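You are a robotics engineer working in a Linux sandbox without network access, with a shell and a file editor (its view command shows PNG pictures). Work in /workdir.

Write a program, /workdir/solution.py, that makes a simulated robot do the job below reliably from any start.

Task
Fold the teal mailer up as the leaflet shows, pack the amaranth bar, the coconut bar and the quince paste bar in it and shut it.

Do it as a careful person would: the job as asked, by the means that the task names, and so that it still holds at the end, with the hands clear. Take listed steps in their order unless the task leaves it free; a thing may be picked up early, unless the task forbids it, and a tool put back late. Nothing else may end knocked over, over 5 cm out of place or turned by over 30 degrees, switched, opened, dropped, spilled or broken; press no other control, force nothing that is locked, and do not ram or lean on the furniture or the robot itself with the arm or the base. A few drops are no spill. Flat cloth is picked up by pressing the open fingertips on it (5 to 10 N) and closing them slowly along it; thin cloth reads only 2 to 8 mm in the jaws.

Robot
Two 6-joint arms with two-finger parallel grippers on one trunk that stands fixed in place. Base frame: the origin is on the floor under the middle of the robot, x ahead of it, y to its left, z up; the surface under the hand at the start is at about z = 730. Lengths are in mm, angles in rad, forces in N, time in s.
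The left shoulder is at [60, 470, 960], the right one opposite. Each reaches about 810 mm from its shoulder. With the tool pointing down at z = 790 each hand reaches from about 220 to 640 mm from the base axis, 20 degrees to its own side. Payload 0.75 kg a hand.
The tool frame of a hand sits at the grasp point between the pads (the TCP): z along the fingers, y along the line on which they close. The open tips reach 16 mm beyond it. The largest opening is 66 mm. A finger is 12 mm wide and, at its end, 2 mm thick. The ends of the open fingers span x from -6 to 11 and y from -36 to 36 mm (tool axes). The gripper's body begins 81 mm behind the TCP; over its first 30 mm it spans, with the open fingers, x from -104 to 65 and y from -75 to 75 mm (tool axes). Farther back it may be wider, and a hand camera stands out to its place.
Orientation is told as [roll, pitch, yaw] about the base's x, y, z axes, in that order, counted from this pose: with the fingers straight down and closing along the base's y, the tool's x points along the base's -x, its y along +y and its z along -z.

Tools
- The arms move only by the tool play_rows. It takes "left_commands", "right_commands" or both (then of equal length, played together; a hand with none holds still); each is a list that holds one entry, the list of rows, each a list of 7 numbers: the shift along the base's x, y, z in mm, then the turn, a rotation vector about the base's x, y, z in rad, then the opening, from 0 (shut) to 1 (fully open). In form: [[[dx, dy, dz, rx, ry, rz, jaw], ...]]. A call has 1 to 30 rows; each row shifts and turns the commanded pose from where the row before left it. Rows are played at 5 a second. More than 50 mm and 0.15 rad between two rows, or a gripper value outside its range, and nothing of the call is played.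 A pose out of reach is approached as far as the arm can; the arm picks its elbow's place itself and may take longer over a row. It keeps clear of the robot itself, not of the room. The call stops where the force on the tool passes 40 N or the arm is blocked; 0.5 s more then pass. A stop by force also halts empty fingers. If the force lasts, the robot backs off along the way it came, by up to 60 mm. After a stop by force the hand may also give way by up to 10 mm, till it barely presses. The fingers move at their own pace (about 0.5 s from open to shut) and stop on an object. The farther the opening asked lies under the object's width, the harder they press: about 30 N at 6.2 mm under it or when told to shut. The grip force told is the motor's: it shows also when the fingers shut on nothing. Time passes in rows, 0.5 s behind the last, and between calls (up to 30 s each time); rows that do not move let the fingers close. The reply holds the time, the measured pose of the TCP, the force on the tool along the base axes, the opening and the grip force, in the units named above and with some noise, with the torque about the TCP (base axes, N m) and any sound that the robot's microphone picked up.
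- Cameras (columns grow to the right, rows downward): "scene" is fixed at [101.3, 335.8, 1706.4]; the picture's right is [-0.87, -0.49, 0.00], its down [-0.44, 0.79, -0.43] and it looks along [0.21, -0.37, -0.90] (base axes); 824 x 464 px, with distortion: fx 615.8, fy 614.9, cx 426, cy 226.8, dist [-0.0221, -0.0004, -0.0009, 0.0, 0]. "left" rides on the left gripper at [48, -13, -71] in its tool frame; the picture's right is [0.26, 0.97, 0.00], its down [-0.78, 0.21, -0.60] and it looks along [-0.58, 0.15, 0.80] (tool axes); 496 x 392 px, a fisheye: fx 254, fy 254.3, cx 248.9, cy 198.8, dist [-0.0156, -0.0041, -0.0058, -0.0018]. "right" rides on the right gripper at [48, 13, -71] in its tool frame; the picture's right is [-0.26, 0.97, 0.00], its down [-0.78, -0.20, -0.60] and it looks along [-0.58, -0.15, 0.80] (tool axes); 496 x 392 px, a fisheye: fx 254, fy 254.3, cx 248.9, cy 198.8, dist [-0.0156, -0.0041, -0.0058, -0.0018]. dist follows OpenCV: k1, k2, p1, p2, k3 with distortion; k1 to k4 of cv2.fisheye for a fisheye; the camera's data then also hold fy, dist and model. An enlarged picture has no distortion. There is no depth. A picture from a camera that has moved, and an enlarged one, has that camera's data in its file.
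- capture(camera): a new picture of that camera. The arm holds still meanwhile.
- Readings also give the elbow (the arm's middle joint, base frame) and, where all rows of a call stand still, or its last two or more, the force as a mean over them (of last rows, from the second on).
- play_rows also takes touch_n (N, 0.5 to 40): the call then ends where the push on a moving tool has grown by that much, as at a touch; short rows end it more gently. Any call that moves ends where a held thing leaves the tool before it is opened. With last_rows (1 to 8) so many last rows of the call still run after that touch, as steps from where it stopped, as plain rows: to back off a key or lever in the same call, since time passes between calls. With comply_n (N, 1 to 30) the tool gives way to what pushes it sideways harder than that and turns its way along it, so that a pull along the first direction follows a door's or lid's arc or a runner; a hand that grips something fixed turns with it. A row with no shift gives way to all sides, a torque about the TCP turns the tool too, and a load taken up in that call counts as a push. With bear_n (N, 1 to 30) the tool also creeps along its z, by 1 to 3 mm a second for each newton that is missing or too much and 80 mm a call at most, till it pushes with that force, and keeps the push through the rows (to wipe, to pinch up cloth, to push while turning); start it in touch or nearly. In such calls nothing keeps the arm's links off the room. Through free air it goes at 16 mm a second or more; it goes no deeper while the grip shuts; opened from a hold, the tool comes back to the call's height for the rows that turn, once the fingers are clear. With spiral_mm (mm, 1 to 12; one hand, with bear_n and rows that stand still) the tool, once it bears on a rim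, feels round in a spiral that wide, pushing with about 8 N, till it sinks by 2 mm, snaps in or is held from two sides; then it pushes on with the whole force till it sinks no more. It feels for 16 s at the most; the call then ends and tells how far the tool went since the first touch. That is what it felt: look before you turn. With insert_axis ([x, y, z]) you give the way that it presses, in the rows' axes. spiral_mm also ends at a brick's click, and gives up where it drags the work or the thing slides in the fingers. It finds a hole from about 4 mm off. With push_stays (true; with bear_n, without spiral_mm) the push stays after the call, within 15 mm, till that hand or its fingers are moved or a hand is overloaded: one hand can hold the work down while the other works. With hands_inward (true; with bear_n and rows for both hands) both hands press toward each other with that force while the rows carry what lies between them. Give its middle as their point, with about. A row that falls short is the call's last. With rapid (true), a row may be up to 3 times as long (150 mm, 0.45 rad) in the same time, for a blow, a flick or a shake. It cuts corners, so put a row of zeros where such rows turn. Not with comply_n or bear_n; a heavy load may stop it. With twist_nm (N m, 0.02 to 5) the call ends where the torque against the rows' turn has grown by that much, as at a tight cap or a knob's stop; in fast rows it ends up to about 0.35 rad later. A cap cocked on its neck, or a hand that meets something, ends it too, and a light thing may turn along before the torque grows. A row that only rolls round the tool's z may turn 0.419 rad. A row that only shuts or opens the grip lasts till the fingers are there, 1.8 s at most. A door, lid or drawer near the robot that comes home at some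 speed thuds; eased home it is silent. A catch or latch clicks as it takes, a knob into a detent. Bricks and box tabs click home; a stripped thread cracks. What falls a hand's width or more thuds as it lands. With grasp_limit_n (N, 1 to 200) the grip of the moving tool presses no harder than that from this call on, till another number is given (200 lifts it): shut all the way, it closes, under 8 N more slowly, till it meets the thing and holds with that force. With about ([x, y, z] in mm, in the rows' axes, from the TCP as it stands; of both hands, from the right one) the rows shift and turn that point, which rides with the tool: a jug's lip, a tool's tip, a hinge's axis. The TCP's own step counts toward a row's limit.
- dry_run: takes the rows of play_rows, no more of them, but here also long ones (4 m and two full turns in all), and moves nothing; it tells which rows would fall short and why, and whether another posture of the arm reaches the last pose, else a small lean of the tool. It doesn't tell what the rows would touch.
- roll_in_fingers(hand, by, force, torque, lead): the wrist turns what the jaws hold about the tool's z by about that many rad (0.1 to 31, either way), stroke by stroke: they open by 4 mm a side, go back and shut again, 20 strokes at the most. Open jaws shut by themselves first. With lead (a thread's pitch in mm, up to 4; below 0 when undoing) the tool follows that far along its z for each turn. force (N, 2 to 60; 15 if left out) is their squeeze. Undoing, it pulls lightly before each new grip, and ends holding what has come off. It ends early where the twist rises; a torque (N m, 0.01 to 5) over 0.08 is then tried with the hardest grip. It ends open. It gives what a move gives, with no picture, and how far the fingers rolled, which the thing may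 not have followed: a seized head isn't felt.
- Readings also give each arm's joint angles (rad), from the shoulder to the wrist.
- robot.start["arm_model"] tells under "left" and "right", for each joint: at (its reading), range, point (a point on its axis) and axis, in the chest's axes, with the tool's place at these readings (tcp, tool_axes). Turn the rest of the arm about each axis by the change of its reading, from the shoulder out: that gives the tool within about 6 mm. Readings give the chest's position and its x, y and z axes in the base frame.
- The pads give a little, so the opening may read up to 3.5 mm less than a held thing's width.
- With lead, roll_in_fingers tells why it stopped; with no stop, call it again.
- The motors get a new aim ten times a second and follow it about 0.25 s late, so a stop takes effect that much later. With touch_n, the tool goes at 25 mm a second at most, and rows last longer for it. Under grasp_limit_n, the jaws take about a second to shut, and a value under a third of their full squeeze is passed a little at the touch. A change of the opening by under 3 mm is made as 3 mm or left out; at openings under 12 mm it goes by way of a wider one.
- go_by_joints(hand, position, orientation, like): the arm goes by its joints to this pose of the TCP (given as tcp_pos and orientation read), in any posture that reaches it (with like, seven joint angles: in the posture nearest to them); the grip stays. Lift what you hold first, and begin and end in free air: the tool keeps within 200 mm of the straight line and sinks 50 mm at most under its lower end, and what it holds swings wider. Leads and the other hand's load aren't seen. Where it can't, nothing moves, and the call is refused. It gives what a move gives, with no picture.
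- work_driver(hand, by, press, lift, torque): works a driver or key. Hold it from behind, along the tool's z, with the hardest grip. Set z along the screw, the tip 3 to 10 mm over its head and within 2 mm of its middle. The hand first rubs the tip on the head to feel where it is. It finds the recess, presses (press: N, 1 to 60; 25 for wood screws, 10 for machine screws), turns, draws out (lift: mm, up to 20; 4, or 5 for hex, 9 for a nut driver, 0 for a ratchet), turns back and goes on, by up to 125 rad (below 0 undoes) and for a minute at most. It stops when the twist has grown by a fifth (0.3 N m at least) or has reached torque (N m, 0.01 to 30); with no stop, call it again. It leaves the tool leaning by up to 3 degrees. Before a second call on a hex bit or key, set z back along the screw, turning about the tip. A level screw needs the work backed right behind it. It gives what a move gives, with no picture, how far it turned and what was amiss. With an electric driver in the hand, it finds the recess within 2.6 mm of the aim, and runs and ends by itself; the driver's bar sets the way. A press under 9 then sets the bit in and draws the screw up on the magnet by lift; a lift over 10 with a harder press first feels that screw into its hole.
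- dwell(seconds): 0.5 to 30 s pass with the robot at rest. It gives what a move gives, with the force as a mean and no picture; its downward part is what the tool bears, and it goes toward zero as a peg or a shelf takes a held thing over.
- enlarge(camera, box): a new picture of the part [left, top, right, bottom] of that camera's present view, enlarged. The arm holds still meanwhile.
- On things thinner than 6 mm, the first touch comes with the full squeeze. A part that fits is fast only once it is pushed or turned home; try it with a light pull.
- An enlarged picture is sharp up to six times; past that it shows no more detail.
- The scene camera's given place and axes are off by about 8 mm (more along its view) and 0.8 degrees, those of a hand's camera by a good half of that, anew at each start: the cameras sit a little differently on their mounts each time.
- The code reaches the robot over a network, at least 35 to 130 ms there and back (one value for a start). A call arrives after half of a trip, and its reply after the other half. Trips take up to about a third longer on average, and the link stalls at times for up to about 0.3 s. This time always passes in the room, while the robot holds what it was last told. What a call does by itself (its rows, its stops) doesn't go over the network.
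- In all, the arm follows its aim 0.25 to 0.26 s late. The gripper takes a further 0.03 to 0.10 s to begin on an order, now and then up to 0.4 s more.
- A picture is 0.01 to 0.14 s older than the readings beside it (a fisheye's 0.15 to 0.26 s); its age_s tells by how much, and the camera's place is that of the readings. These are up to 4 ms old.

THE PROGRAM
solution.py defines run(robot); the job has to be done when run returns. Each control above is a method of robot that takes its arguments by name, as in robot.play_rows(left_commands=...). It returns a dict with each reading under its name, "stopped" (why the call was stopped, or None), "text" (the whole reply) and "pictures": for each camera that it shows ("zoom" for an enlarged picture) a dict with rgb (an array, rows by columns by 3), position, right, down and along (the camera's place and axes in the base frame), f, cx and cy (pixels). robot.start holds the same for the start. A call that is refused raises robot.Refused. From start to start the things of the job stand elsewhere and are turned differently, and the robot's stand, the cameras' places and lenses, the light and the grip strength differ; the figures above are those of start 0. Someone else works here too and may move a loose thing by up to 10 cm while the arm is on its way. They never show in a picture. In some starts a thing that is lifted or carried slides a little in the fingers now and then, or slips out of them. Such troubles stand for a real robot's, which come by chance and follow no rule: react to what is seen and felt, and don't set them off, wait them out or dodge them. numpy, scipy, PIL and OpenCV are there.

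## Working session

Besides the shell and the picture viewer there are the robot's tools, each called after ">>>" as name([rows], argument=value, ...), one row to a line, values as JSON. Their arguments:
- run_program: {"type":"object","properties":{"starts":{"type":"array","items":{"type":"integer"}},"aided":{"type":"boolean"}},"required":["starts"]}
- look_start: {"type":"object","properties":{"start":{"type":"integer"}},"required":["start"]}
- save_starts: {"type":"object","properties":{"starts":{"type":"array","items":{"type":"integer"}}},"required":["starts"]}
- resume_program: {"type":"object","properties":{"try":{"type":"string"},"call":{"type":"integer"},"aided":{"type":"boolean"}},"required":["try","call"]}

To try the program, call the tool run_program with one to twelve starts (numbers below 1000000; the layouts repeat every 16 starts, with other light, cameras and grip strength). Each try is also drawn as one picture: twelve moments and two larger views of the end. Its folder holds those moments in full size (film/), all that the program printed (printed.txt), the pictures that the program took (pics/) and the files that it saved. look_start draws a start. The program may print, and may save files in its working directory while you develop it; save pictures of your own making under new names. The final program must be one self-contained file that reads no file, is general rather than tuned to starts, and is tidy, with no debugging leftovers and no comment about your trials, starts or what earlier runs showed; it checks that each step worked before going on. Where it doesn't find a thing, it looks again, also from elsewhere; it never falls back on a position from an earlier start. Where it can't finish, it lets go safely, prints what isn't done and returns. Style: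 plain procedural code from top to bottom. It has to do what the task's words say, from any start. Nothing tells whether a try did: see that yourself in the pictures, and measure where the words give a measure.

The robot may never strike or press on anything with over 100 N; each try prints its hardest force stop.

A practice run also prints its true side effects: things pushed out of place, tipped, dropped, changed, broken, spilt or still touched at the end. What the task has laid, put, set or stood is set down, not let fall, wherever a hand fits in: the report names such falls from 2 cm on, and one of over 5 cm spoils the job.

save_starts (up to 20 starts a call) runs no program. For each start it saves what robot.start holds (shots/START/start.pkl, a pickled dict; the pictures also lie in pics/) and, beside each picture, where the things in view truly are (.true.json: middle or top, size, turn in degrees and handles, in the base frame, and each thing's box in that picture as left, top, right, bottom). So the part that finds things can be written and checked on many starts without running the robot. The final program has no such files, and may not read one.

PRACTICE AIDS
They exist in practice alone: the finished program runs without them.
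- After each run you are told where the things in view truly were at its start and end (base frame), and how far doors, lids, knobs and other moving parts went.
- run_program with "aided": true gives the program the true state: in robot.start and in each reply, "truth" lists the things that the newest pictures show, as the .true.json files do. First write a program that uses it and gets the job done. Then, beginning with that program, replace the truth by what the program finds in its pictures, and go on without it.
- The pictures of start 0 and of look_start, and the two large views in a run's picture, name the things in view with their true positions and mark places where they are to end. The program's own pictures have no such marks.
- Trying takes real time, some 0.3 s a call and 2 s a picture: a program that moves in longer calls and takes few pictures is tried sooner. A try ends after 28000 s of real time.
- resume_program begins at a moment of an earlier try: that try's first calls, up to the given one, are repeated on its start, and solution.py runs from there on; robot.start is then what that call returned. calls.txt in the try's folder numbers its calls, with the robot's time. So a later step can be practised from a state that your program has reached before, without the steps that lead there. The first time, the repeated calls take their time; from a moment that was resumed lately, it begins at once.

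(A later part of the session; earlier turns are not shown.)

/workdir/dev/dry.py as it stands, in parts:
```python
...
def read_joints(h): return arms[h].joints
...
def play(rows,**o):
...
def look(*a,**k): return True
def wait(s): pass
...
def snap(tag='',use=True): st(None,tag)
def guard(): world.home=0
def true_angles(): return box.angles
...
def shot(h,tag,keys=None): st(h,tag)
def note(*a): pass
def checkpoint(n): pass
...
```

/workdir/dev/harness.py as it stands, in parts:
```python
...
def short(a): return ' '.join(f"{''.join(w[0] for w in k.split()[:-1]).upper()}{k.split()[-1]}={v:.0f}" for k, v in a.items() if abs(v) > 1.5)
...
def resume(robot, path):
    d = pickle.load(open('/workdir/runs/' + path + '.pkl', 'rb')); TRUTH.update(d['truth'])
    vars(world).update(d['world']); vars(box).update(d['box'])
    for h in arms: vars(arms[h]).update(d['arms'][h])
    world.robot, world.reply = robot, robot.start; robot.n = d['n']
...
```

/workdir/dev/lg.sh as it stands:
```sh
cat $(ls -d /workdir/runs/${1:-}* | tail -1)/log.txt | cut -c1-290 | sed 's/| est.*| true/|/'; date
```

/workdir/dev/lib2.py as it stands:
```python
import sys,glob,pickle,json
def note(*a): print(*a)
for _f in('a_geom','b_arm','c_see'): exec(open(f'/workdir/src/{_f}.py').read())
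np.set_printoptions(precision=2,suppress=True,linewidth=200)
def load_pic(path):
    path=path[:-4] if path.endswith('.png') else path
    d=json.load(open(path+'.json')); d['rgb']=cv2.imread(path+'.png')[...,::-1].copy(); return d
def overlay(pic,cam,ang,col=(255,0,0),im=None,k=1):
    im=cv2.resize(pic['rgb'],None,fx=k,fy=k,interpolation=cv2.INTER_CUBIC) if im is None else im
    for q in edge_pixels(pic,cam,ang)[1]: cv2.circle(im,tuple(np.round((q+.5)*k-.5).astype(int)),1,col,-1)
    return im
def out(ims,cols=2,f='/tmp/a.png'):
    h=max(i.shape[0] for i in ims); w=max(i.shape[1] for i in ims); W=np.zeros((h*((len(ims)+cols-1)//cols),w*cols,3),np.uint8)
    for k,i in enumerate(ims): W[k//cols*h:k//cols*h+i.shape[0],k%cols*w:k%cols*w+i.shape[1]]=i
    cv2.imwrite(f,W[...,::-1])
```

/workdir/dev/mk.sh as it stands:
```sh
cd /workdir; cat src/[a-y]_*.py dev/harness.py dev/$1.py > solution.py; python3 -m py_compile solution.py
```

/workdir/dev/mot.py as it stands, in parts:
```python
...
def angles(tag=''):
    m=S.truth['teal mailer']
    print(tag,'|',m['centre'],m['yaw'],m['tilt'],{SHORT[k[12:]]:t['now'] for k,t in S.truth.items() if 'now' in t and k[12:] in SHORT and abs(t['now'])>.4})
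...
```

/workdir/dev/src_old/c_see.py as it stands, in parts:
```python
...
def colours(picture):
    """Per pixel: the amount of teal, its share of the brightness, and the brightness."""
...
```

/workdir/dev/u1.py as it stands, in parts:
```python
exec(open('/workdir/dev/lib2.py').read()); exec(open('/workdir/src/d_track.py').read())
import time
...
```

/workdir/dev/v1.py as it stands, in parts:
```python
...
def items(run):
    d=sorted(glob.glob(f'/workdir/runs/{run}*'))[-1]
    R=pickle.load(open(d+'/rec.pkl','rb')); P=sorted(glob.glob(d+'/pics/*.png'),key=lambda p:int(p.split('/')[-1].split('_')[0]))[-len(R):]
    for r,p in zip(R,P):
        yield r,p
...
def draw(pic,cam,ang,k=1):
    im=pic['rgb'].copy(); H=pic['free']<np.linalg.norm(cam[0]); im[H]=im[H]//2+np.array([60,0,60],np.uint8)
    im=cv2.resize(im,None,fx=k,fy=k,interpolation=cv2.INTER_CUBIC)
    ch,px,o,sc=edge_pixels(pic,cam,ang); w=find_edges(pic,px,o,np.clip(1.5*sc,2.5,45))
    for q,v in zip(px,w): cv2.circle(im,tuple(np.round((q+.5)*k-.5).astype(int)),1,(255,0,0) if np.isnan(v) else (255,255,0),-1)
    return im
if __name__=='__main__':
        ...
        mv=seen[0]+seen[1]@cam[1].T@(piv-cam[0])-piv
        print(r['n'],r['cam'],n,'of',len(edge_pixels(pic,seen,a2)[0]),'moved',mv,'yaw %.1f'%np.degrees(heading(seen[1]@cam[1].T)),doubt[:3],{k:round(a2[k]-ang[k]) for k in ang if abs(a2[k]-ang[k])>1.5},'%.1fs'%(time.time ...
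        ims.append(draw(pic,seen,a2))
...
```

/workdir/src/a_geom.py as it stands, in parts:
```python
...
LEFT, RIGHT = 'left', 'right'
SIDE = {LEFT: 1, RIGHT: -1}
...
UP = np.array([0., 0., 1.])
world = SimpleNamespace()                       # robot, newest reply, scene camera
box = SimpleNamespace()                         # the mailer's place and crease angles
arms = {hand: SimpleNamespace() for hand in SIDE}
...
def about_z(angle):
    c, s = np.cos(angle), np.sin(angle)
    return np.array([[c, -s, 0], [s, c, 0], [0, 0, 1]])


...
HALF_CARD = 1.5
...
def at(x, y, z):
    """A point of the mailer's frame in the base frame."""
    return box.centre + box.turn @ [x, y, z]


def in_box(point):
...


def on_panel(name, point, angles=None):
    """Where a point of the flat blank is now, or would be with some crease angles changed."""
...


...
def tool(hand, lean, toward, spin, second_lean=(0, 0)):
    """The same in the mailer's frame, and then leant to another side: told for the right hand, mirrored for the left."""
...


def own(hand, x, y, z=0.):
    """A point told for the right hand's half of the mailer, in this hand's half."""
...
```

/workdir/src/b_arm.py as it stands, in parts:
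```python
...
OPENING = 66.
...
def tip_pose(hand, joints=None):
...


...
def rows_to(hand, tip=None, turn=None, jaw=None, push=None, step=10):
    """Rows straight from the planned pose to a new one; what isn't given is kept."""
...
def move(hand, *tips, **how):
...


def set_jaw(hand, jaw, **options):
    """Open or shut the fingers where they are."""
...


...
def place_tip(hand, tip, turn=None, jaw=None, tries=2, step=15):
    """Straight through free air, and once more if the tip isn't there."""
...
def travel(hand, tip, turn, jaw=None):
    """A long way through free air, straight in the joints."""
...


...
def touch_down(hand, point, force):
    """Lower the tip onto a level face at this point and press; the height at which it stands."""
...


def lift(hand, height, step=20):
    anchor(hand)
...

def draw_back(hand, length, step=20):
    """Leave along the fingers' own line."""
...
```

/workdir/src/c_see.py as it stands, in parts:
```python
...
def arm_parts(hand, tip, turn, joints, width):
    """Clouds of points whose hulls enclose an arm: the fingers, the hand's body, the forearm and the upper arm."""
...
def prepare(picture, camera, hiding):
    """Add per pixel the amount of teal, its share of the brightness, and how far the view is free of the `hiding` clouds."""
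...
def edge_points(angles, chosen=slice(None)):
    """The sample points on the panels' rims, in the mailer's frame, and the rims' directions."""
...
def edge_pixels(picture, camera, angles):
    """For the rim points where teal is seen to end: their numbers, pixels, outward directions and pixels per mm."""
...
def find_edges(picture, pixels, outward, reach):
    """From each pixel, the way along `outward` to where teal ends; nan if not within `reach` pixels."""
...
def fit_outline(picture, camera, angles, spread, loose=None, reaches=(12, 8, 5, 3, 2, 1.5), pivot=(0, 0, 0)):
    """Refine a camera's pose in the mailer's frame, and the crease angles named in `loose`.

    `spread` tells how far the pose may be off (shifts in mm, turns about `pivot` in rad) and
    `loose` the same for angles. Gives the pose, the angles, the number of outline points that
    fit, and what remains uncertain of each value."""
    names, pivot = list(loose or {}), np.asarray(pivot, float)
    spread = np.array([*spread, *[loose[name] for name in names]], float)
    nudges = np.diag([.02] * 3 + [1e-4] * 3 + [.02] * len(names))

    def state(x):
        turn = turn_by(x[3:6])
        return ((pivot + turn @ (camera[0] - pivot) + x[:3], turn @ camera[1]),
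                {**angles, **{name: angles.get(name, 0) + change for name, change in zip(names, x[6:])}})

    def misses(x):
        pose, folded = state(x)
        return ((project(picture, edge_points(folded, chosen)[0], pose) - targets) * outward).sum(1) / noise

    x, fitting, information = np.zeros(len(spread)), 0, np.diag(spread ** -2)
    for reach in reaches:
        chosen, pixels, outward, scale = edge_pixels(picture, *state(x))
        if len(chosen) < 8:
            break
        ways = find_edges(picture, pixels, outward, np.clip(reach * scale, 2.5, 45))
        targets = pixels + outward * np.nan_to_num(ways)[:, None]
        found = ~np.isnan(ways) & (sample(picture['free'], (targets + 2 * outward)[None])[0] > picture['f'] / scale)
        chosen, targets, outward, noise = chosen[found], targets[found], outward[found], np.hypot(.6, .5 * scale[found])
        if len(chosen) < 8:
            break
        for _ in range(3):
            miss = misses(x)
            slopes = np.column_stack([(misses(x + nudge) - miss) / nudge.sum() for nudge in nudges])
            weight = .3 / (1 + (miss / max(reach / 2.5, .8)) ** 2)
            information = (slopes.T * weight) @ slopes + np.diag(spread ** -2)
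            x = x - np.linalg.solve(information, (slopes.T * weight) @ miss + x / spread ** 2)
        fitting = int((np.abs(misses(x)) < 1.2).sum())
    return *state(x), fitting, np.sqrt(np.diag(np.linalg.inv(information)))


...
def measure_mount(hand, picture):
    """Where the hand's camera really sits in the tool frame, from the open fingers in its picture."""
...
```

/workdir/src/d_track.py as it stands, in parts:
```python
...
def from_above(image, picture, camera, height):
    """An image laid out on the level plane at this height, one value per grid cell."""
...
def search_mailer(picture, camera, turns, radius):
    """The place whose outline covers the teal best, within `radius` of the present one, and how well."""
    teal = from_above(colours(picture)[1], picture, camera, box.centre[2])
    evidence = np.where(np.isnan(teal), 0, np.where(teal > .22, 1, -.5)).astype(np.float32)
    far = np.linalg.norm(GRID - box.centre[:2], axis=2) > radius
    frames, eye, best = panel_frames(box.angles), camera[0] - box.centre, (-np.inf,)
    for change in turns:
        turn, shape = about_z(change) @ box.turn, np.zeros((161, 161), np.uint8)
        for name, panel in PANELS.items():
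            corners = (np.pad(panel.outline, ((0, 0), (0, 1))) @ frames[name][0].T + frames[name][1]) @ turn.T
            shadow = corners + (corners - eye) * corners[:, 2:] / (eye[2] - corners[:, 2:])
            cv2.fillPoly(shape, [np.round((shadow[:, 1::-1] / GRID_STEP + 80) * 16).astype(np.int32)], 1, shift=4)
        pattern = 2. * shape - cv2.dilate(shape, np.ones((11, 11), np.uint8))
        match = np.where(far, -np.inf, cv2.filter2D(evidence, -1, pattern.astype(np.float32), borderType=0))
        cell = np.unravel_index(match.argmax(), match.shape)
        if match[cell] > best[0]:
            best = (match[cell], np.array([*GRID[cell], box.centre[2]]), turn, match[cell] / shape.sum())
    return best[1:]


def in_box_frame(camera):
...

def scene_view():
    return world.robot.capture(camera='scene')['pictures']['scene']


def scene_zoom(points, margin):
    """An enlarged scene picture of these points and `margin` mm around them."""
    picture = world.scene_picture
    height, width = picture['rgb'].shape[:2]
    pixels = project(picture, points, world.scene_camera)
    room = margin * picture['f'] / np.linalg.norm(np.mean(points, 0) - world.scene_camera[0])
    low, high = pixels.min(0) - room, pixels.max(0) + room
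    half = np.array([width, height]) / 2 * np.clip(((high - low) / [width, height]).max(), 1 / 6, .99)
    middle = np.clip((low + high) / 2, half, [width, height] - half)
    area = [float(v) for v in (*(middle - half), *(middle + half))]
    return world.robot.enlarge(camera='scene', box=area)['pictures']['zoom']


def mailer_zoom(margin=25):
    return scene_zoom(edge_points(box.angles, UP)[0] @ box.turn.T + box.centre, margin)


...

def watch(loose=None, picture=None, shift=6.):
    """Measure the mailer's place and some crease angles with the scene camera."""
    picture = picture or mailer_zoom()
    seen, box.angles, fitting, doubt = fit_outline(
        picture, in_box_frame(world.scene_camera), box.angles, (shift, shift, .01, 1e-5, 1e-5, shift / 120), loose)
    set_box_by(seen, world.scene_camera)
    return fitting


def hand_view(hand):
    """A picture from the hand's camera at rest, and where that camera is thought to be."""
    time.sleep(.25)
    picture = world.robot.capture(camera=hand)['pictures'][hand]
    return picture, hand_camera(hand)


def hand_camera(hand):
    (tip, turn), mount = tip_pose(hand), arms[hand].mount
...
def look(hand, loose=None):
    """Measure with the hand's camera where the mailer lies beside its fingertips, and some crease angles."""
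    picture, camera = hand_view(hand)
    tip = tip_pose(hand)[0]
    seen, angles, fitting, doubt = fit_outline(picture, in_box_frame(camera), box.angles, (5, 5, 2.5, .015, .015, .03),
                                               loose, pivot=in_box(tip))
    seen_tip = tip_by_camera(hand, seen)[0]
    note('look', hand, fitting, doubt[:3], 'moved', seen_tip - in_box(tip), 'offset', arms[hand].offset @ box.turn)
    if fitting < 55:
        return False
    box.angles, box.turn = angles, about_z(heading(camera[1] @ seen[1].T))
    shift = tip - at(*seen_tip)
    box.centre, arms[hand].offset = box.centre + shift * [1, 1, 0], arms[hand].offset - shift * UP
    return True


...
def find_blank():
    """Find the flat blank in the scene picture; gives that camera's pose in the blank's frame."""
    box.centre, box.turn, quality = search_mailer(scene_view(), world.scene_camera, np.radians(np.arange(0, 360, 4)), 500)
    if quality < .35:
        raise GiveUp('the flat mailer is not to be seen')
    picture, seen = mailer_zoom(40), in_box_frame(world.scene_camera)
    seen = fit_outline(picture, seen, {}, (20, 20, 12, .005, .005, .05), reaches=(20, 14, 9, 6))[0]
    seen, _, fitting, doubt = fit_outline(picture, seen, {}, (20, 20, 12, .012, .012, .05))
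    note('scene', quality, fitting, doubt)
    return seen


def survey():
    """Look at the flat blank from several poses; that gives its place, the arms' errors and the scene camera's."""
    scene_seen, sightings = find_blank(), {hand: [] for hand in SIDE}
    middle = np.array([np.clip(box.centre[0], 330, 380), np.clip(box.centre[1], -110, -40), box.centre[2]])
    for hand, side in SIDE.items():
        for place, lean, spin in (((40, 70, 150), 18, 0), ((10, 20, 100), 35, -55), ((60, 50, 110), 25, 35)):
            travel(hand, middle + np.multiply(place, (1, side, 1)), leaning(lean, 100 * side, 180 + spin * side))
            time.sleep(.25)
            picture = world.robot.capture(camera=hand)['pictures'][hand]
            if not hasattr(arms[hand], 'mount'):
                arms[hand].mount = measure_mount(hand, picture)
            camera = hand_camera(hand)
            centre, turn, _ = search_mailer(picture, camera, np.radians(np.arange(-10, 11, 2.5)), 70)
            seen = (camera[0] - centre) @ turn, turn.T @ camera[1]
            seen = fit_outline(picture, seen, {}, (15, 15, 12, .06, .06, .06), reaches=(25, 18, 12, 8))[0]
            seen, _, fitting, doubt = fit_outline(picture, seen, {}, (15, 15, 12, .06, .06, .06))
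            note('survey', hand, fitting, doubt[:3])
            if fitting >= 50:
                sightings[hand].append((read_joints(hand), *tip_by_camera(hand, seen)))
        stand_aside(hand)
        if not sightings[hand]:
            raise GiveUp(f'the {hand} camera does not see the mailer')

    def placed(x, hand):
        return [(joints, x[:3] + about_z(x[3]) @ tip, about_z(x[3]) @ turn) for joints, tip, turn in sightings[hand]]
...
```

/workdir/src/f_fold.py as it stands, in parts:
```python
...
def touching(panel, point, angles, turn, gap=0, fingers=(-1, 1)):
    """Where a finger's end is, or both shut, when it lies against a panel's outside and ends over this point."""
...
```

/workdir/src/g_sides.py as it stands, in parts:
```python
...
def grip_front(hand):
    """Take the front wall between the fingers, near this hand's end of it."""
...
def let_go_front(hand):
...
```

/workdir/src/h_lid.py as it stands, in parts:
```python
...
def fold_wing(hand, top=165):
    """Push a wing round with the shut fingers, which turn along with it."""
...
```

View /tmp/a.png

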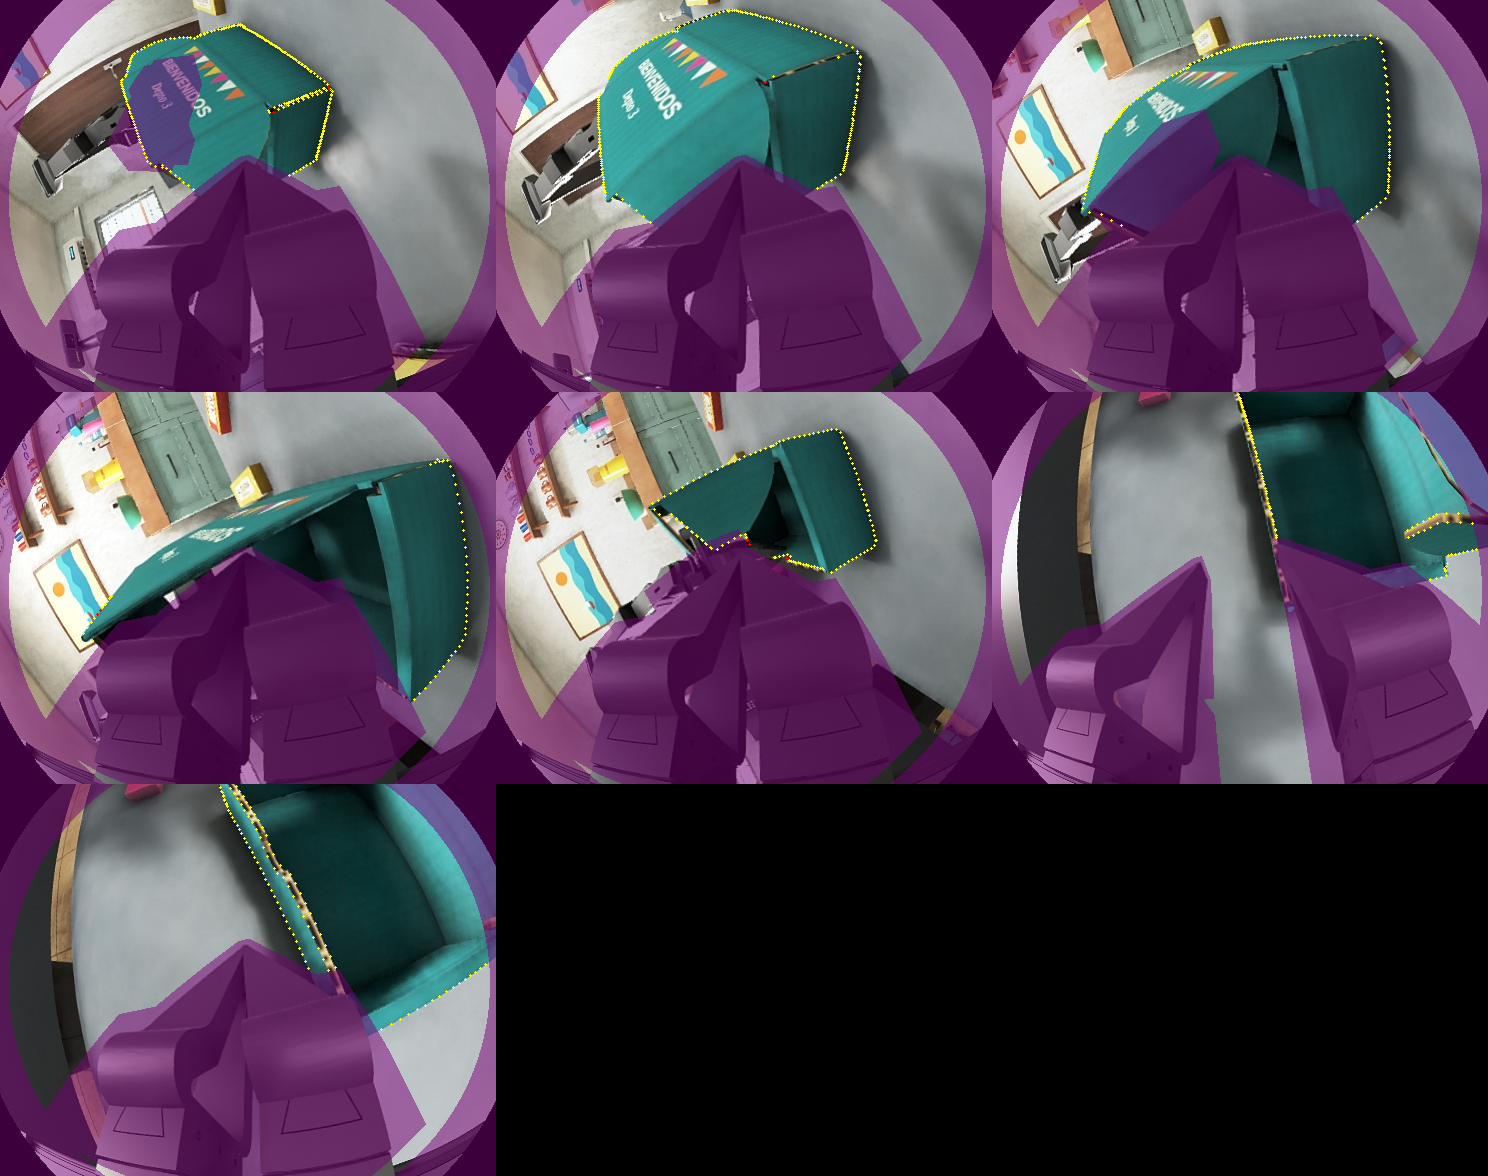

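```bash
cd /workdir; python3 - <<'E'
s=open('src/c_see.py').read()
s=s.replace('''Gives the pose, the angles, the number of outline points that
    fit, and what remains uncertain of each value."""''','''Gives the pose, the angles, the number of outline points that
    fit, and their share of those that should be seen."""''')
s=s.replace("x, fitting, information = np.zeros(len(spread)), 0, np.diag(spread ** -2)","x, fitting, expected = np.zeros(len(spread)), 0, 1")
s=s.replace('''        if len(chosen) < 8:
            break
        ways = find_edges(picture, pixels, outward, np.clip(reach * scale, 2.5, 45))
''','''        if len(chosen) < 8:
            break
        ways, expected = find_edges(picture, pixels, outward, np.clip(reach * scale, 2.5, 45)), len(chosen)
''')
s=s.replace("return *state(x), fitting, np.sqrt(np.diag(np.linalg.inv(information)))","return *state(x), fitting, fitting / expected")
open('src/c_see.py','w').write(s)
s=open('src/d_track.py').read()
s=s.replace('''    teal = from_above(colours(picture)[1], picture, camera, box.centre[2])
''','''    teal = from_above(np.where(picture['free'] < 9999, np.nan, picture['teal'][1]), picture, camera, box.centre[2])
''')
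s=s.replace('''def scene_view():
    return world.robot.capture(camera='scene')['pictures']['scene']
''','''def hiding_parts(viewer=None):
    """The parts of the arms that can be in a camera's way; for a hand's own camera, only its fingers."""
    return [part for hand in SIDE for part in arm_parts(
        hand, *tip_pose(hand), read_joints(hand), world.reply[hand + '_width'])[:4 if hand == viewer else None]]


def scene_view():
    return prepare(world.robot.capture(camera='scene')['pictures']['scene'], world.scene_camera, hiding_parts())
''')
s=s.replace("return world.robot.enlarge(camera='scene', box=area)['pictures']['zoom']","return prepare(world.robot.enlarge(camera='scene', box=area)['pictures']['zoom'], world.scene_camera, hiding_parts())")
s=s.replace("edge_points(box.angles, UP)[0]","edge_points(box.angles)[0]")
s=s.replace('''def watch(loose=None''','''def doubts(loose):
    """How far each crease that has been bent may be from the angle that it is thought to have."""
    return {**{name: 4 for name, angle in box.angles.items() if angle}, **(loose or {})}


def watch(loose=None''')
s=s.replace("(shift, shift, .01, 1e-5, 1e-5, shift / 120), loose)","(shift, shift, .01, 1e-5, 1e-5, shift / 120), doubts(loose))").replace("seen, box.angles, fitting, doubt = fit_outline(","seen, box.angles, fitting, share = fit_outline(")
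s=s.replace('''    return picture, hand_camera(hand)
''','''    if not hasattr(arms[hand], 'mount'):
        arms[hand].mount = measure_mount(hand, picture)
    return prepare(picture, hand_camera(hand), hiding_parts(hand)), hand_camera(hand)
''')
s=s.replace('''    seen, angles, fitting, doubt = fit_outline(picture, in_box_frame(camera), box.angles, (5, 5, 2.5, .015, .015, .03),
                                               loose, pivot=in_box(tip))''','''    seen, angles, fitting, share = fit_outline(picture, in_box_frame(camera), box.angles, (4, 4, 2, .012, .012, .025),
                                               doubts(loose), pivot=in_box(tip))''')
s=s.replace("note('look', hand, fitting, doubt[:3], 'moved', seen_tip - in_box(tip), 'offset', arms[hand].offset @ box.turn)\n    if fitting < 55:","note('look', hand, fitting, round(share, 2), 'moved', seen_tip - in_box(tip), short({k: v - box.angles.get(k, 0) for k, v in angles.items()}))\n    if fitting < 40 or share < .6:")
s=s.replace('''            time.sleep(.25)
            picture = world.robot.capture(camera=hand)['pictures'][hand]
            if not hasattr(arms[hand], 'mount'):
                arms[hand].mount = measure_mount(hand, picture)
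            camera = hand_camera(hand)
''','''            picture, camera = hand_view(hand)
''')
s=s.replace("fitting, doubt = fit_outline","fitting, share = fit_outline").replace("note('scene', quality, fitting, doubt)","note('scene', quality, fitting, share)").replace("fitting, doubt[:3])","fitting, share)")
open('src/d_track.py','w').write(s)
s=open('dev/harness.py').read()
s+='''def cheat():
    m = TRUTH['teal mailer']; box.centre = np.array([*m['centre'][:2], box.centre[2]]); box.turn = about_z(np.radians(m['yaw'])); box.angles = {k: v for k, v in true_angles().items() if abs(v) > 1.5}
'''
open('dev/harness.py','w').write(s)
s=open('dev/v1.py').read().replace("doubt[:3]","round(doubt,2)").replace("ch,px,o,sc=edge_pixels(pic,cam,ang); w=","ch,px,o,sc=edge_pixels(pic,cam,ang)\n    if not len(ch): return im\n    w=")
open('dev/v1.py','w').write(s)
E
cat > dev/f16.py <<'E'
def body(robot):
    resume(robot, '053_start15/c14'); cheat(); set_jaw(LEFT, 0, grasp_limit_n=30)
    travel(RIGHT, at(190, -60, 150), tool(RIGHT, 50, 0, 120)); let_go_front(LEFT)
    grip_front(RIGHT); move(RIGHT, push=-12 * UP)
    vars(world).pop('home', 0); guard(); fold_wing(LEFT); guard(); checkpoint('c15')
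    let_go_front(RIGHT)
    turn = tool(RIGHT, 40, 0, -90)
    travel(RIGHT, at(175, -20, 130), turn, 0); travel(RIGHT, at(125, 10, 110), turn, 0); look(RIGHT); place_tip(RIGHT, at(82, 10, 68)); touch_down(RIGHT, at(81, 10, 61), 10); shot(RIGHT, 'top held')
    hand = LEFT; turn = tool(hand, 38, 0, 0, (8, 90))
    def place(angle, gap=0): return touching('lid', own(hand, 10, 195), {'lid': angle}, turn, gap)
    travel(hand, at(*own(hand, 190, 70, 170)), turn, 0)
    travel(hand, place(-8, 8) - 45 * turn[:, 2], turn); place_tip(hand, place(-8, 8), tries=1)
    for A in ((10, 25, 40), (50, 56), (62, 68), (75, 82), (90,)):
        move(hand, *[place(a) for a in A], step=7); shot(hand, f'lid {A[-1]}'); shot(RIGHT, ''); guard()
    for f in (6, 12, 20):
        move(hand, push=-f * UP); shot(hand, f'press {f}')
    wait(10); move(hand, push=0 * UP); lift(hand, 8); shot(hand, 'off 8'); lift(hand, 20); shot(hand, 'off 28'); draw_back(hand, 90); shot(hand, 'off'); snap('', False)
    wait(20); shot(hand, 'later'); checkpoint('c16')
E
sh dev/mk.sh f16; python3 dev/dry.py "{'left wing':{'left wing':102}}"
```

```text
l  3 body (4, 'rail/tuck') fing (-2, 'front') hand 99 low 63 plat 65 q2 0.54 q3 1.98 q5 0.44 q4 1.4 q6 1.2
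l draw_back 6 body (4, 'rail/tuck') fing (2, 'front') hand 99 low 77 plat 64 q2 0.49 q3 2.02 q5 0.45 q4 1.4 q6 1.4
r place_tip 4 body (2, 'rail/right wing') fing (8, 'right inner') hand 99 low 64 plat 59 q2 0.62 q3 1.79 q5 0.37 q4 1.1 q6 1.5
-- gripped
r  3 body (2, 'rail/right wing') fing (-2, 'front') hand 99 low 64 plat 59 q2 0.62 q3 1.79 q5 0.37 q4 1.1 q6 1.5
-- wing
-- wing
l  7 body (5, 'cube/left wing') fing (-6, 'left wing') hand 99 low 65 plat 68 q2 0.58 q3 2.03 q5 0.78 q4 2.3 q6 2.1
-- wing
l  6 body (7, 'cube/left wing') fing (1, 'left wing') hand 99 low 69 plat 57 q2 0.56 q3 2.08 q5 0.79 q4 2.3 q6 2.0
-- left wing
r  3 body (2, 'rail/right wing') fing (-2, 'front') hand 99 low 64 plat 59 q2 0.62 q3 1.79 q5 0.37 q4 1.1 q6 1.5
-- top held
-- lid 40
-- 
-- lid 56
-- 
l  4 body (-1, 'rail/lid') fing (-11, 'tuck') hand 92 low 99 plat 99 q2 0.52 q3 1.70 q5 0.74 q4 1.0 q6 1.5
-- lid 68
-- 
l  4 body (-13, 'rail/lid') fing (-12, 'tuck') hand 89 low 99 plat 99 q2 0.55 q3 1.74 q5 0.70 q4 1.1 q6 1.5
-- lid 82
-- 
l  2 body (-14, 'rail/tuck') fing (-12, 'tuck') hand 83 low 99 plat 99 q2 0.57 q3 1.77 q5 0.68 q4 1.1 q6 1.6
-- lid 90
-- 
l  2 body (-14, 'rail/tuck') fing (-11, 'tuck') hand 83 low 99 plat 99 q2 0.57 q3 1.78 q5 0.68 q4 1.1 q6 1.6
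-- press 6
l  2 body (-14, 'rail/tuck') fing (-11, 'tuck') hand 83 low 99 plat 99 q2 0.57 q3 1.78 q5 0.68 q4 1.1 q6 1.6
-- press 12
l  2 body (-14, 'rail/tuck') fing (-11, 'tuck') hand 83 low 99 plat 99 q2 0.57 q3 1.78 q5 0.68 q4 1.1 q6 1.6
-- press 20
l  5 body (-14, 'rail/tuck') fing (-11, 'tuck') hand 83 low 99 plat 99 q2 0.57 q3 1.78 q5 0.68 q4 1.1 q6 1.6
l  1 body (-14, 'rail/tuck') fing (-10, 'tuck') hand 87 low 99 plat 99 q2 0.55 q3 1.78 q5 0.69 q4 1.1 q6 1.5
-- off 8
l  2 body (-10, 'rail/lid') fing (-9, 'tuck') hand 91 low 99 plat 99 q2 0.53 q3 1.77 q5 0.70 q4 1.1 q6 1.5
-- off 28
-- off
-- 
-- later
```

>>> resume_program(try="053_start15", call=352, aided=true)

```text
start 15: the program ran to its end; ended at 827 s after 73 calls; force stops 1, the hardest at 41 N; side effects: none; picture: runs/054_start15/film.png
truly, at the start (base frame, mm): teal mailer middle [295.0, -44.0, 731.0], turned -120.0 degrees; amaranth bar middle [446.0, 205.0, 738.0], turned -85.0 degrees; teal mailer inside top [299.0, -46.0, 733.0], turned -120.0 degrees; coconut bar middle [249.0, 225.0, 738.0], turned -98.0 degrees; quince paste bar middle [563.0, 185.0, 738.0], turned 134.0 degrees; teal mailer front wall middle [225.0, -5.0, 731.0], turned to 0.0 degrees (shut 90.0, open 0.0); teal mailer back wall middle [366.0, -85.0, 731.0], turned to -0.0 degrees (shut 90.0, open 0.0); teal mailer left outer wall middle [351.0, 54.0, 731.0], turned to -0.0 degrees (shut 90.0, open 0.0); teal mailer left inner wall middle [383.0, 110.0, 731.0], turned to -0.0 degrees (shut 90.0, open 0.0); teal mailer left front ear middle [277.0, 84.0, 731.0], turned to -0.0 degrees (shut 90.0, open 0.0); teal mailer right outer wall middle [239.0, -143.0, 731.0], turned to -0.0 degrees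 (shut 90.0, open 0.0); teal mailer left back ear middle [415.0, 5.0, 731.0], turned to 0.0 degrees (shut 90.0, open 0.0); teal mailer right front ear middle [175.0, -94.0, 731.0], turned to -0.0 degrees (shut 90.0, open 0.0); teal mailer left wall top middle [368.0, 82.0, 731.0], turned to -0.0 degrees (shut 90.0, open 0.0); teal mailer right back ear middle [314.0, -173.0, 731.0], turned to 0.0 degrees (shut 90.0, open 0.0); teal mailer right wall top middle [223.0, -171.0, 731.0], turned to -0.0 degrees (shut 90.0, open 0.0)
truly, at the end (base frame, mm): teal mailer middle [346.0, 38.0, 731.0], turned -83.0 degrees; amaranth bar middle [446.0, 205.0, 738.0], turned -85.0 degrees; coconut bar middle [249.0, 225.0, 738.0], turned -98.0 degrees; quince paste bar middle [563.0, 185.0, 738.0], turned 134.0 degrees; teal mailer right wall top middle [355.0, -42.0, 791.0], turned to 81.7 degrees (shut 90.0, open 0.0); teal mailer right lid wing middle [358.0, -29.0, 819.0], turned to 101.9 degrees (shut 90.0, open 0.0); teal mailer right outer wall middle [356.0, -45.0, 761.0], turned to 89.6 degrees (shut 90.0, open 0.0); teal mailer right inner wall middle [355.0, -38.0, 763.0], turned to 97.5 degrees (shut 90.0, open 0.0); teal mailer right front ear middle [326.0, -45.0, 760.0], turned to 89.4 degrees (shut 90.0, open 0.0); teal mailer lid middle [367.0, 40.0, 831.0], turned to 34.4 degrees (shut 90.0, open 0.0); teal mailer back wall middle [397.0, 44.0, 761.0], turned to 91.0 degrees (shut 90.0, open 0.0); teal mailer tuck flap middle [322.0, 35.0, 852.0], turned to 102.7 degrees (shut 90.0, open 0.0); teal mailer left lid wing middle [342.0, 106.0, 819.0], turned to 100.1 degrees (shut 90.0, open 0.0); teal mailer front wall middle [295.0, 32.0, 761.0], turned to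 89.4 degrees (shut 90.0, open 0.0); teal mailer left wall top middle [337.0, 117.0, 791.0], turned to 80.5 degrees (shut 90.0, open 0.0); teal mailer left inner wall middle [337.0, 114.0, 763.0], turned to 98.7 degrees (shut 90.0, open 0.0)
truly, parts that move: teal mailer front wall turns from 90 (shut) to 0 (open) degrees: 0 at the start, 0 to 91.3 on the way, 89.4 at the end; teal mailer back wall turns from 90 (shut) to 0 (open) degrees: -0 at the start, -0 to 91.3 on the way, 91 at the end; teal mailer left outer wall turns from 90 (shut) to 0 (open) degrees: -0 at the start, -0 to 89.6 on the way, 89.6 at the end; teal mailer left inner wall turns from 90 (shut) to 0 (open) degrees: -0 at the start, -0 to 98.8 on the way, 98.7 at the end; teal mailer left front ear turns from 90 (shut) to 0 (open) degrees: -0 at the start, -0 to 89.5 on the way, 89.4 at the end; teal mailer right outer wall turns from 90 (shut) to 0 (open) degrees: -0 at the start, -0 to 90.2 on the way, 89.6 at the end; teal mailer left back ear turns from 90 (shut) to 0 (open) degrees: 0 at the start, 0 to 89.5 on the way, 89.4 at the end; teal mailer right front ear turns from 90 (shut) to 0 (open) degrees: -0 at the start, -0 to 90 on the way, 89.4 at the end
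```

```bash
cd /workdir; sh dev/lg.sh
```

```text
look right 74 0.95 moved [-3.1 -2.7 -0.3] 
[363 t=707] gripped  [379.0, 36.0] -89.0 0 tip [ 30.1 -51.4  45.7] miss [-0.9  1.4 -0.1] F [ 4 -2  2] w 2.2
look left 235 0.94 moved [ 3.9  3.9 -8.8] back=2 Router=3
[370 t=718] wing front=91 Lwing=34 [379.0, 36.0] -89.0 5 tip [-102.8   20.1   89.5] miss [-1.2  3.2  1.9] F [ 0  7 -2] w 0.0
[372 t=720] wing Lwing=85 [379.0, 36.0] -89.0 5 tip [-75.6   8.3  88.2] miss [-1.6  1.1 -0.8] F [-1  5 -4] w 0.0
[374 t=723] wing front=88 lid=3 Rinner=98 Lwing=166 [379.0, 35.0] -89.0 1 tip [-37.6  36.6  95.5] miss [-0.6 -0.  -1.4] F [-4 -5  2] w 0.0
[378 t=742] left wing lid=6 Lwing=100 [379.0, 34.0] -89.0 1 tip [-141.2   -5.7  127.4] miss [-0.2  0.3  1.4] F [ 1  4 -3] w 0.0
CHECKPOINT c15 after call 378 clock 741.8
look right 182 0.94 moved [-1.  -1.   1.2] Louter=2 lid=-2 Lwing=4
[387 t=755] top held  [380.0, 38.0] -89.0 0 tip [80.1  9.5 61.2] miss [-0.9 -0.5  0.2] F [-1  3 16] w 0.0
[393 t=775] lid 40 back=91 lid=35 [380.0, 38.0] -89.0 0 tip [-11.2   5.4 127.6] miss [-1.2  3.8  0.6] F [2 7 0] w 0.0
[394 t=775]   [380.0, 38.0] -89.0 0 tip [80.9  9.4 61.1] miss [-0.1 -0.6  0.1] F [ 0  1 16] w 0.0
[396 t=777] lid 56 lid=52 [380.0, 38.0] -89.0 0 tip [-10.5 -13.6 111.3] miss [-0.5  1.4  0.6] F [0 2 4] w 0.0
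[397 t=777]   [380.0, 38.0] -89.0 0 tip [80.9  9.4 61.1] miss [-0.1 -0.6  0.1] F [-1  0 15] w 0.0
[399 t=779] lid 68 lid=58 [380.0, 38.0] -89.0 0 tip [ -9.5 -18.9 102.4] miss [0.5 5.3 6.7] F [-3  5 12] w 0.0
[400 t=779]   [380.0, 38.0] -89.0 0 tip [81.   9.4 61.1] miss [ 0.  -0.6  0.1] F [ 0  1 15] w 0.0
[402 t=781] lid 82 tuck=100 [380.0, 38.0] -89.0 0 tip [ -6.7 -14.7  98.9] miss [ 3.3 16.2 22.9] F [-1  8 17] w 0.0
[403 t=781]   [380.0, 38.0] -89.0 0 tip [81.   9.4 61.1] miss [ 0.  -0.6  0.1] F [ 0  0 15] w 0.0
[405 t=783] lid 90 front=86 [379.0, 38.0] -89.0 0 tip [ -4.4 -12.   96.9] miss [ 5.6 20.4 32.5] F [-1 10 22] w 0.0
[406 t=783]  tuck=98 [379.0, 38.0] -89.0 0 tip [81.   9.4 61.1] miss [ 0.  -0.6  0.1] F [ 0  0 15] w 0.0
[408 t=785] press 6 tuck=97 [379.0, 38.0] -89.0 0 tip [ -4.4 -11.8  96.5] miss [ 5.6 20.6 32.1] F [ 2 10 25] w 0.0
[410 t=786] press 12 front=83 tuck=95 [379.0, 38.0] -89.0 0 tip [-5.  -9.9 94.8] miss [ 5.  22.5 30.4] F [ 4 12 34] w 0.0
  TEXT 411 stopped in row 2 (left hand): the force on the tool passed its limit at 41 N (the readings are from after the stop); the commanded pose is now the measured one
CUT []
[414 t=789] press 20 front=89 lid=50 tuck=103 [363.0, 38.0] -86.0 0 tip [-5.7 -7.1 96. ] miss [0.1 0.2 0.2] F [ 0 -1  0] w 0.0
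[418 t=802] off 8 lid=34 [346.0, 38.0] -83.0 0 tip [ -5.5  -5.8 103.4] miss [-0.4  0.5 -1. ] F [ 1 -1 -3] w 0.0
[420 t=803] off 28  [346.0, 38.0] -83.0 0 tip [ -5.1  -4.9 122.8] miss [ 0.3  0.9 -0.6] F [-1 -1 -3] w 0.0
[422 t=805] off  [346.0, 38.0] -83.0 0 tip [-61.5   4.4 191.1] miss [-0.8 -0.4 -1.9] F [ 5  4 -2] w 0.0
[423 t=805]  (13) | [346.0, 38.0] -83.0 0 front=89 LFear=89 Linner=99 Ltop=80 Louter=90 Rwing=102 Rtop=82 back=91 RF
[425 t=827] later  [346.0, 38.0] -83.0 0 tip [-65.2   1.9 193.6] miss [-3.6 -1.4  0.6] F [ 0  1 -1] w 0.0
CHECKPOINT c16 after call 425 clock 826.7
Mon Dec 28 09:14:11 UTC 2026
```

```bash
cd /workdir; ls runs/054_start15/pics | grep png | tr '\n' ' '; python3 - <<'E'
import sys; sys.argv=['']
exec(open('/workdir/dev/v1.py').read().split("if __name__")[0])
ims=[cv2.imread(p)[...,::-1] for r,p in items('054') if r['n'] in (365,367,393,399,400,405,406,414,422)]
out(ims[:9],3)
E
```

```text
402_right.png 410_right.png 413_right.png 417_left.png 420_left.png 422_left.png 424_left.png 429_left.png 435_right.png 438_right.png 444_left.png 445_right.png 447_left.png 449_right.png 451_left.png 452_right.png 454_left.png 455_right.png 457_left.png 458_right.png 460_left.png 462_left.png 466_left.png 470_left.png 472_left.png 474_left.png 475_zoom.png 478_left.png 
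```

View /tmp/a.png

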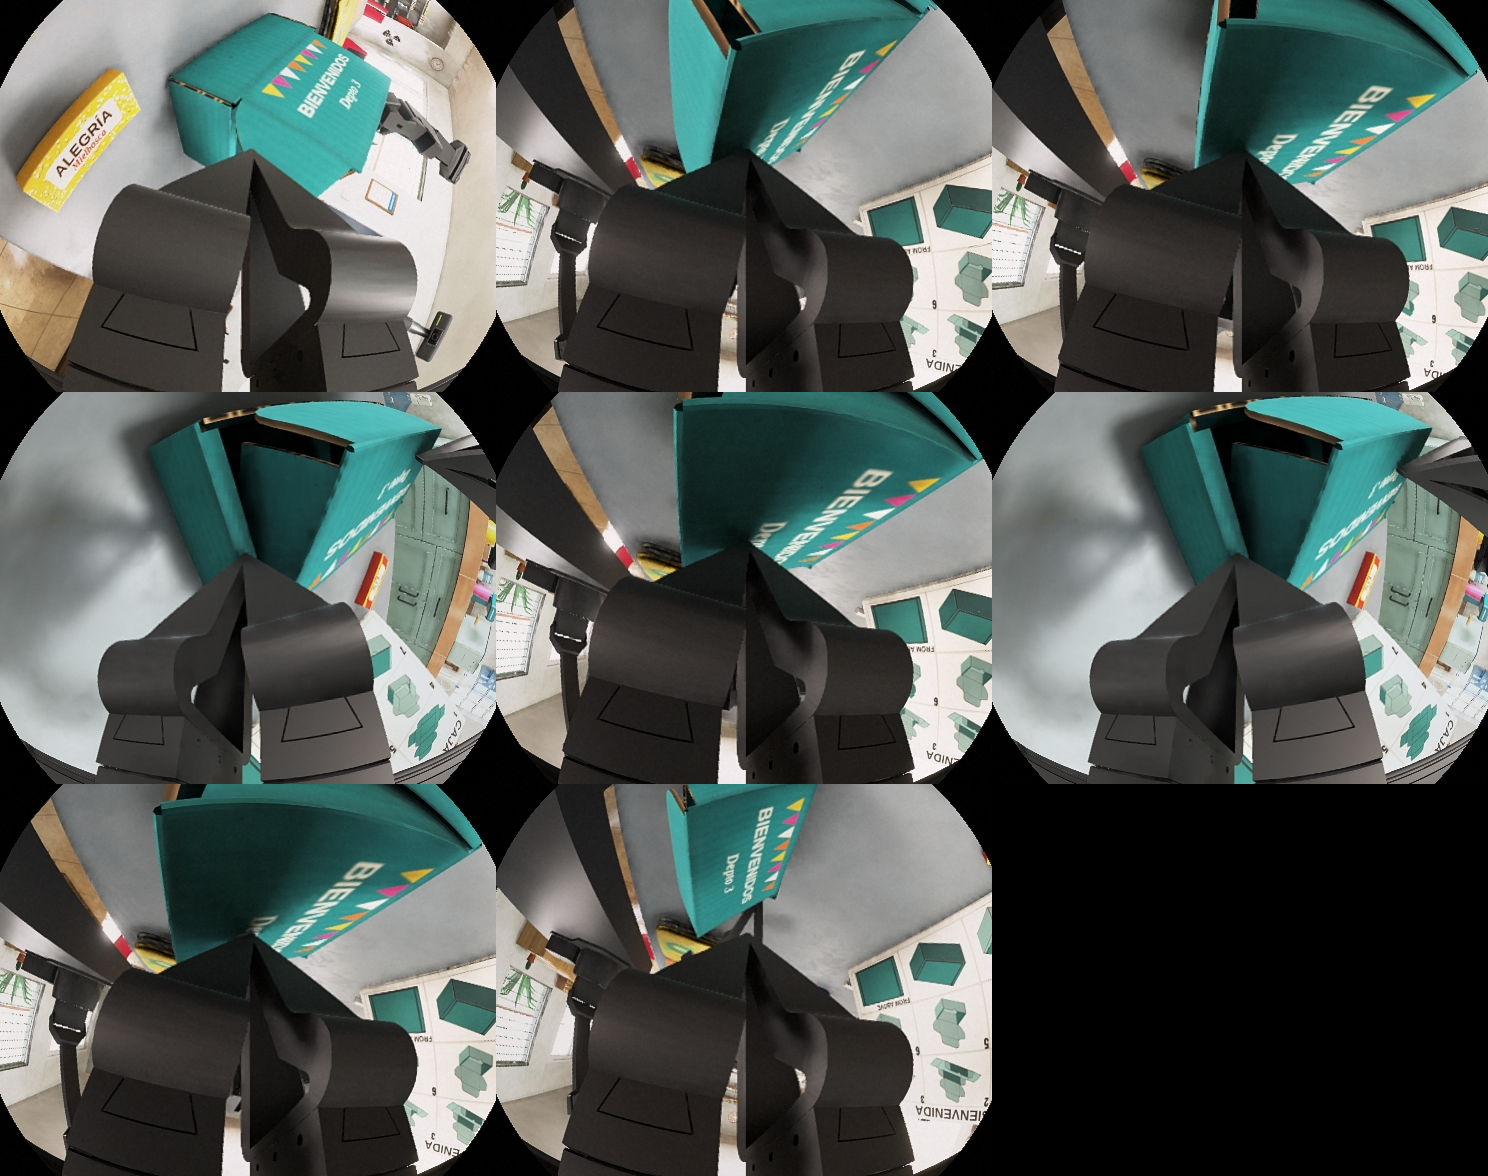

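```bash
cd /workdir; cat > dev/f17.py <<'E'
def body(robot):
    resume(robot, '054_start15/c15'); set_jaw(RIGHT, 0, grasp_limit_n=30)
    let_go_front(RIGHT)
    turn = tool(RIGHT, 40, 0, -90)
    travel(RIGHT, at(175, -20, 130), turn, 0); travel(RIGHT, at(125, 10, 110), turn, 0); look(RIGHT); place_tip(RIGHT, at(82, 10, 68)); touch_down(RIGHT, at(81, 10, 61), 10); shot(RIGHT, 'top held')
    hand = LEFT; turn = tool(hand, 38, 0, 0, (8, 90))
    def place(angle, gap=0): return touching('lid', own(hand, 25, 190), {'lid': angle}, turn, gap)
    travel(hand, at(*own(hand, 190, 70, 170)), turn, 0)
    travel(hand, place(-8, 8) - 45 * turn[:, 2], turn); place_tip(hand, place(-8, 8), tries=1)
    move(hand, *[place(a) for a in (10, 25, 40, 55)], step=10); shot(hand, 'lid 55')
    move(hand, *[place(a, 4) for a in (40, 25)], step=12); draw_back(hand, 45); box.angles['lid'] = 32; shot(hand, 'off')
    def astride(lid, tuck, wider=0):
        angles = {'lid': lid, 'tuck': tuck}
        back, front = on_panel('lid', own(hand, 10, 176, -HALF_CARD), angles), on_panel('tuck', own(hand, 10, 235, -HALF_CARD), angles)
        span = (back - front) @ box.turn
        return back - (back - front) / 2 * (1 + wider / np.linalg.norm(span)), tool(hand, 4, 0, 0, (np.degrees(np.arctan2(span[2], span[1])), -90)), (np.linalg.norm(span) + wider) / OPENING
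    tip, turn, jaw = astride(30, 100, 8)
    travel(hand, tip - 55 * turn[:, 2], turn, jaw); look(hand, {'lid': 8}); checkpoint('c16')
    place_tip(hand, *astride(box.angles['lid'], 100, 8), tries=1); shot(hand, 'astride')
    for A in (((42, 108), (50, 116)), ((58, 117),), ((66, 117),), ((70, 108, 10), (78, 100, 18)), ((90, 90, 14),)):
        play({hand: [r for a in A for r in rows_to(hand, *astride(*a), step=5)]}); shot(hand, f'lid {A[-1]}'); shot(RIGHT, ''); guard()
        if true_angles()['lid'] < A[-1][0] - 12: return
    for f in (6, 12, 20):
        move(hand, push=-f * UP); shot(hand, f'press {f}')
    wait(3); move(hand, push=0 * UP); lift(hand, 8); shot(hand, 'off 8'); lift(hand, 20); shot(hand, 'off 28'); draw_back(hand, 90); shot(hand, 'off'); shot(RIGHT, '')
    wait(10); shot(hand, 'later'); checkpoint('c17')
E
sh dev/mk.sh f17; python3 dev/dry.py "{'lid (50, 116)':{'lid':58},'lid (58, 117)':{'lid':66},'lid (66, 117)':{'lid':78},'lid (78, 100, 18)':{'lid':90}}" -v | cut -c1-170
```

```text
r  3 body (4, 'rail/right wing') fing (-2, 'front') hand 99 low 64 plat 68 q2 0.62 q3 1.77 q5 0.39 q4 1.1 q6 1.5
r draw_back 6 body (14, 'rail/right wing') fing (4, 'right wing') hand 99 low 79 plat 68 q2 0.57 q3 1.81 q5 0.40 q4 1.1 q6 1.6
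r  15 body (93, 'rail/lid') fing (54, 'right wing') hand 99 low 99 plat 78 q2 0.30 q3 1.97 q5 0.53 q4 1.0 q6 1.5
r  2 body (86, 'rail/lid') fing (53, 'right wing') hand 99 low 99 plat 99 q2 0.45 q3 1.84 q5 0.64 q4 1.0 q6 0.2
r  5 body (26, 'rail/lid') fing (7, 'right outer') hand 99 low 90 plat 99 q2 0.60 q3 1.73 q5 0.57 q4 1.1 q6 0.2
r  5 body (20, 'rail/lid') fing (0, 'right outer') hand 99 low 83 plat 99 q2 0.62 q3 1.72 q5 0.56 q4 1.1 q6 0.2
-- top held
l  29 body (99, '') fing (53, 'left wing') hand 99 low 97 plat 48 q2 0.36 q3 1.71 q5 0.92 q4 2.0 q6 1.9
l  4 body (92, 'rail/lid') fing (47, 'tuck') hand 99 low 99 plat 99 q2 0.58 q3 1.33 q5 1.11 q4 0.8 q6 1.5
l  3 body (48, 'rail/lid') fing (31, 'tuck') hand 99 low 99 plat 99 q2 0.67 q3 1.31 q5 1.04 q4 0.8 q6 1.3
l  14 body (16, 'rail/lid') fing (-11, 'tuck') hand 99 low 99 plat 99 q2 0.64 q3 1.35 q5 0.79 q4 1.0 q6 1.5
-- lid 55
l  5 body (21, 'rail/lid') fing (-10, 'tuck') hand 99 low 99 plat 99 q2 0.51 q3 1.58 q5 0.81 q4 1.0 q6 1.4
l  3 body (55, 'rail/lid') fing (-2, 'tuck') hand 99 low 99 plat 99 q2 0.48 q3 1.60 q5 0.93 q4 0.9 q6 1.4
-- off
l  8 body (94, 'cube/lid') fing (30, 'tuck') hand 85 low 99 plat 99 q2 0.92 q3 0.59 q5 1.09 q4 0.8 q6 1.3
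l  4 body (61, 'cube/lid') fing (0, 'lid') hand 36 low 99 plat 99 q2 0.88 q3 0.69 q5 1.57 q4 0.4 q6 0.8
-- astride
l  11 body (44, 'cube/lid') fing (-5, 'lid') hand 24 low 99 plat 97 q2 0.81 q3 0.96 q5 1.08 q4 0.3 q6 0.8
-- lid (50, 116)
-- 
l  4 body (58, 'cube/lid') fing (-3, 'tuck') hand 21 low 99 plat 78 q2 0.61 q3 1.39 q5 0.93 q4 0.1 q6 0.5
-- lid (58, 117)
-- 
l  4 body (58, 'cube/lid') fing (-3, 'tuck') hand 26 low 99 plat 59 q2 0.57 q3 1.51 q5 0.82 q4 0.4 q6 0.4
-- lid (66, 117)
-- 
l  6 body (61, 'cube/lid') fing (0, 'lid') hand 41 low 99 plat 36 q2 0.59 q3 1.59 q5 0.75 q4 0.6 q6 0.2
-- lid (78, 100, 18)
-- 
l  4 body (60, 'cube/left outer') fing (0, 'lid') hand 41 low 69 plat 29 q2 0.64 q3 1.69 q5 0.73 q4 0.9 q6 0.4
-- lid (90, 90, 14)
-- 
l  2 body (60, 'cube/left outer') fing (0, 'lid') hand 44 low 69 plat 29 q2 0.64 q3 1.72 q5 0.74 q4 0.9 q6 0.4
-- press 6
l  2 body (60, 'cube/left outer') fing (0, 'lid') hand 44 low 69 plat 29 q2 0.64 q3 1.72 q5 0.74 q4 0.9 q6 0.4
-- press 12
l  2 body (60, 'cube/left outer') fing (0, 'lid') hand 44 low 69 plat 29 q2 0.64 q3 1.72 q5 0.74 q4 0.9 q6 0.4
-- press 20
l  5 body (60, 'cube/left outer') fing (0, 'lid') hand 44 low 69 plat 29 q2 0.64 q3 1.72 q5 0.74 q4 0.9 q6 0.4
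l  1 body (66, 'cube/left outer') fing (7, 'front') hand 46 low 77 plat 29 q2 0.62 q3 1.72 q5 0.75 q4 0.9 q6 0.4
-- off 8
l  2 body (74, 'cube/left outer') fing (7, 'front') hand 50 low 87 plat 29 q2 0.60 q3 1.72 q5 0.76 q4 0.9 q6 0.3
-- off 28
l  5 body (99, '') fing (19, 'front') hand 69 low 99 plat 22 q2 0.53 q3 1.74 q5 0.81 q4 0.8 q6 0.3
-- off
-- 
-- later
```

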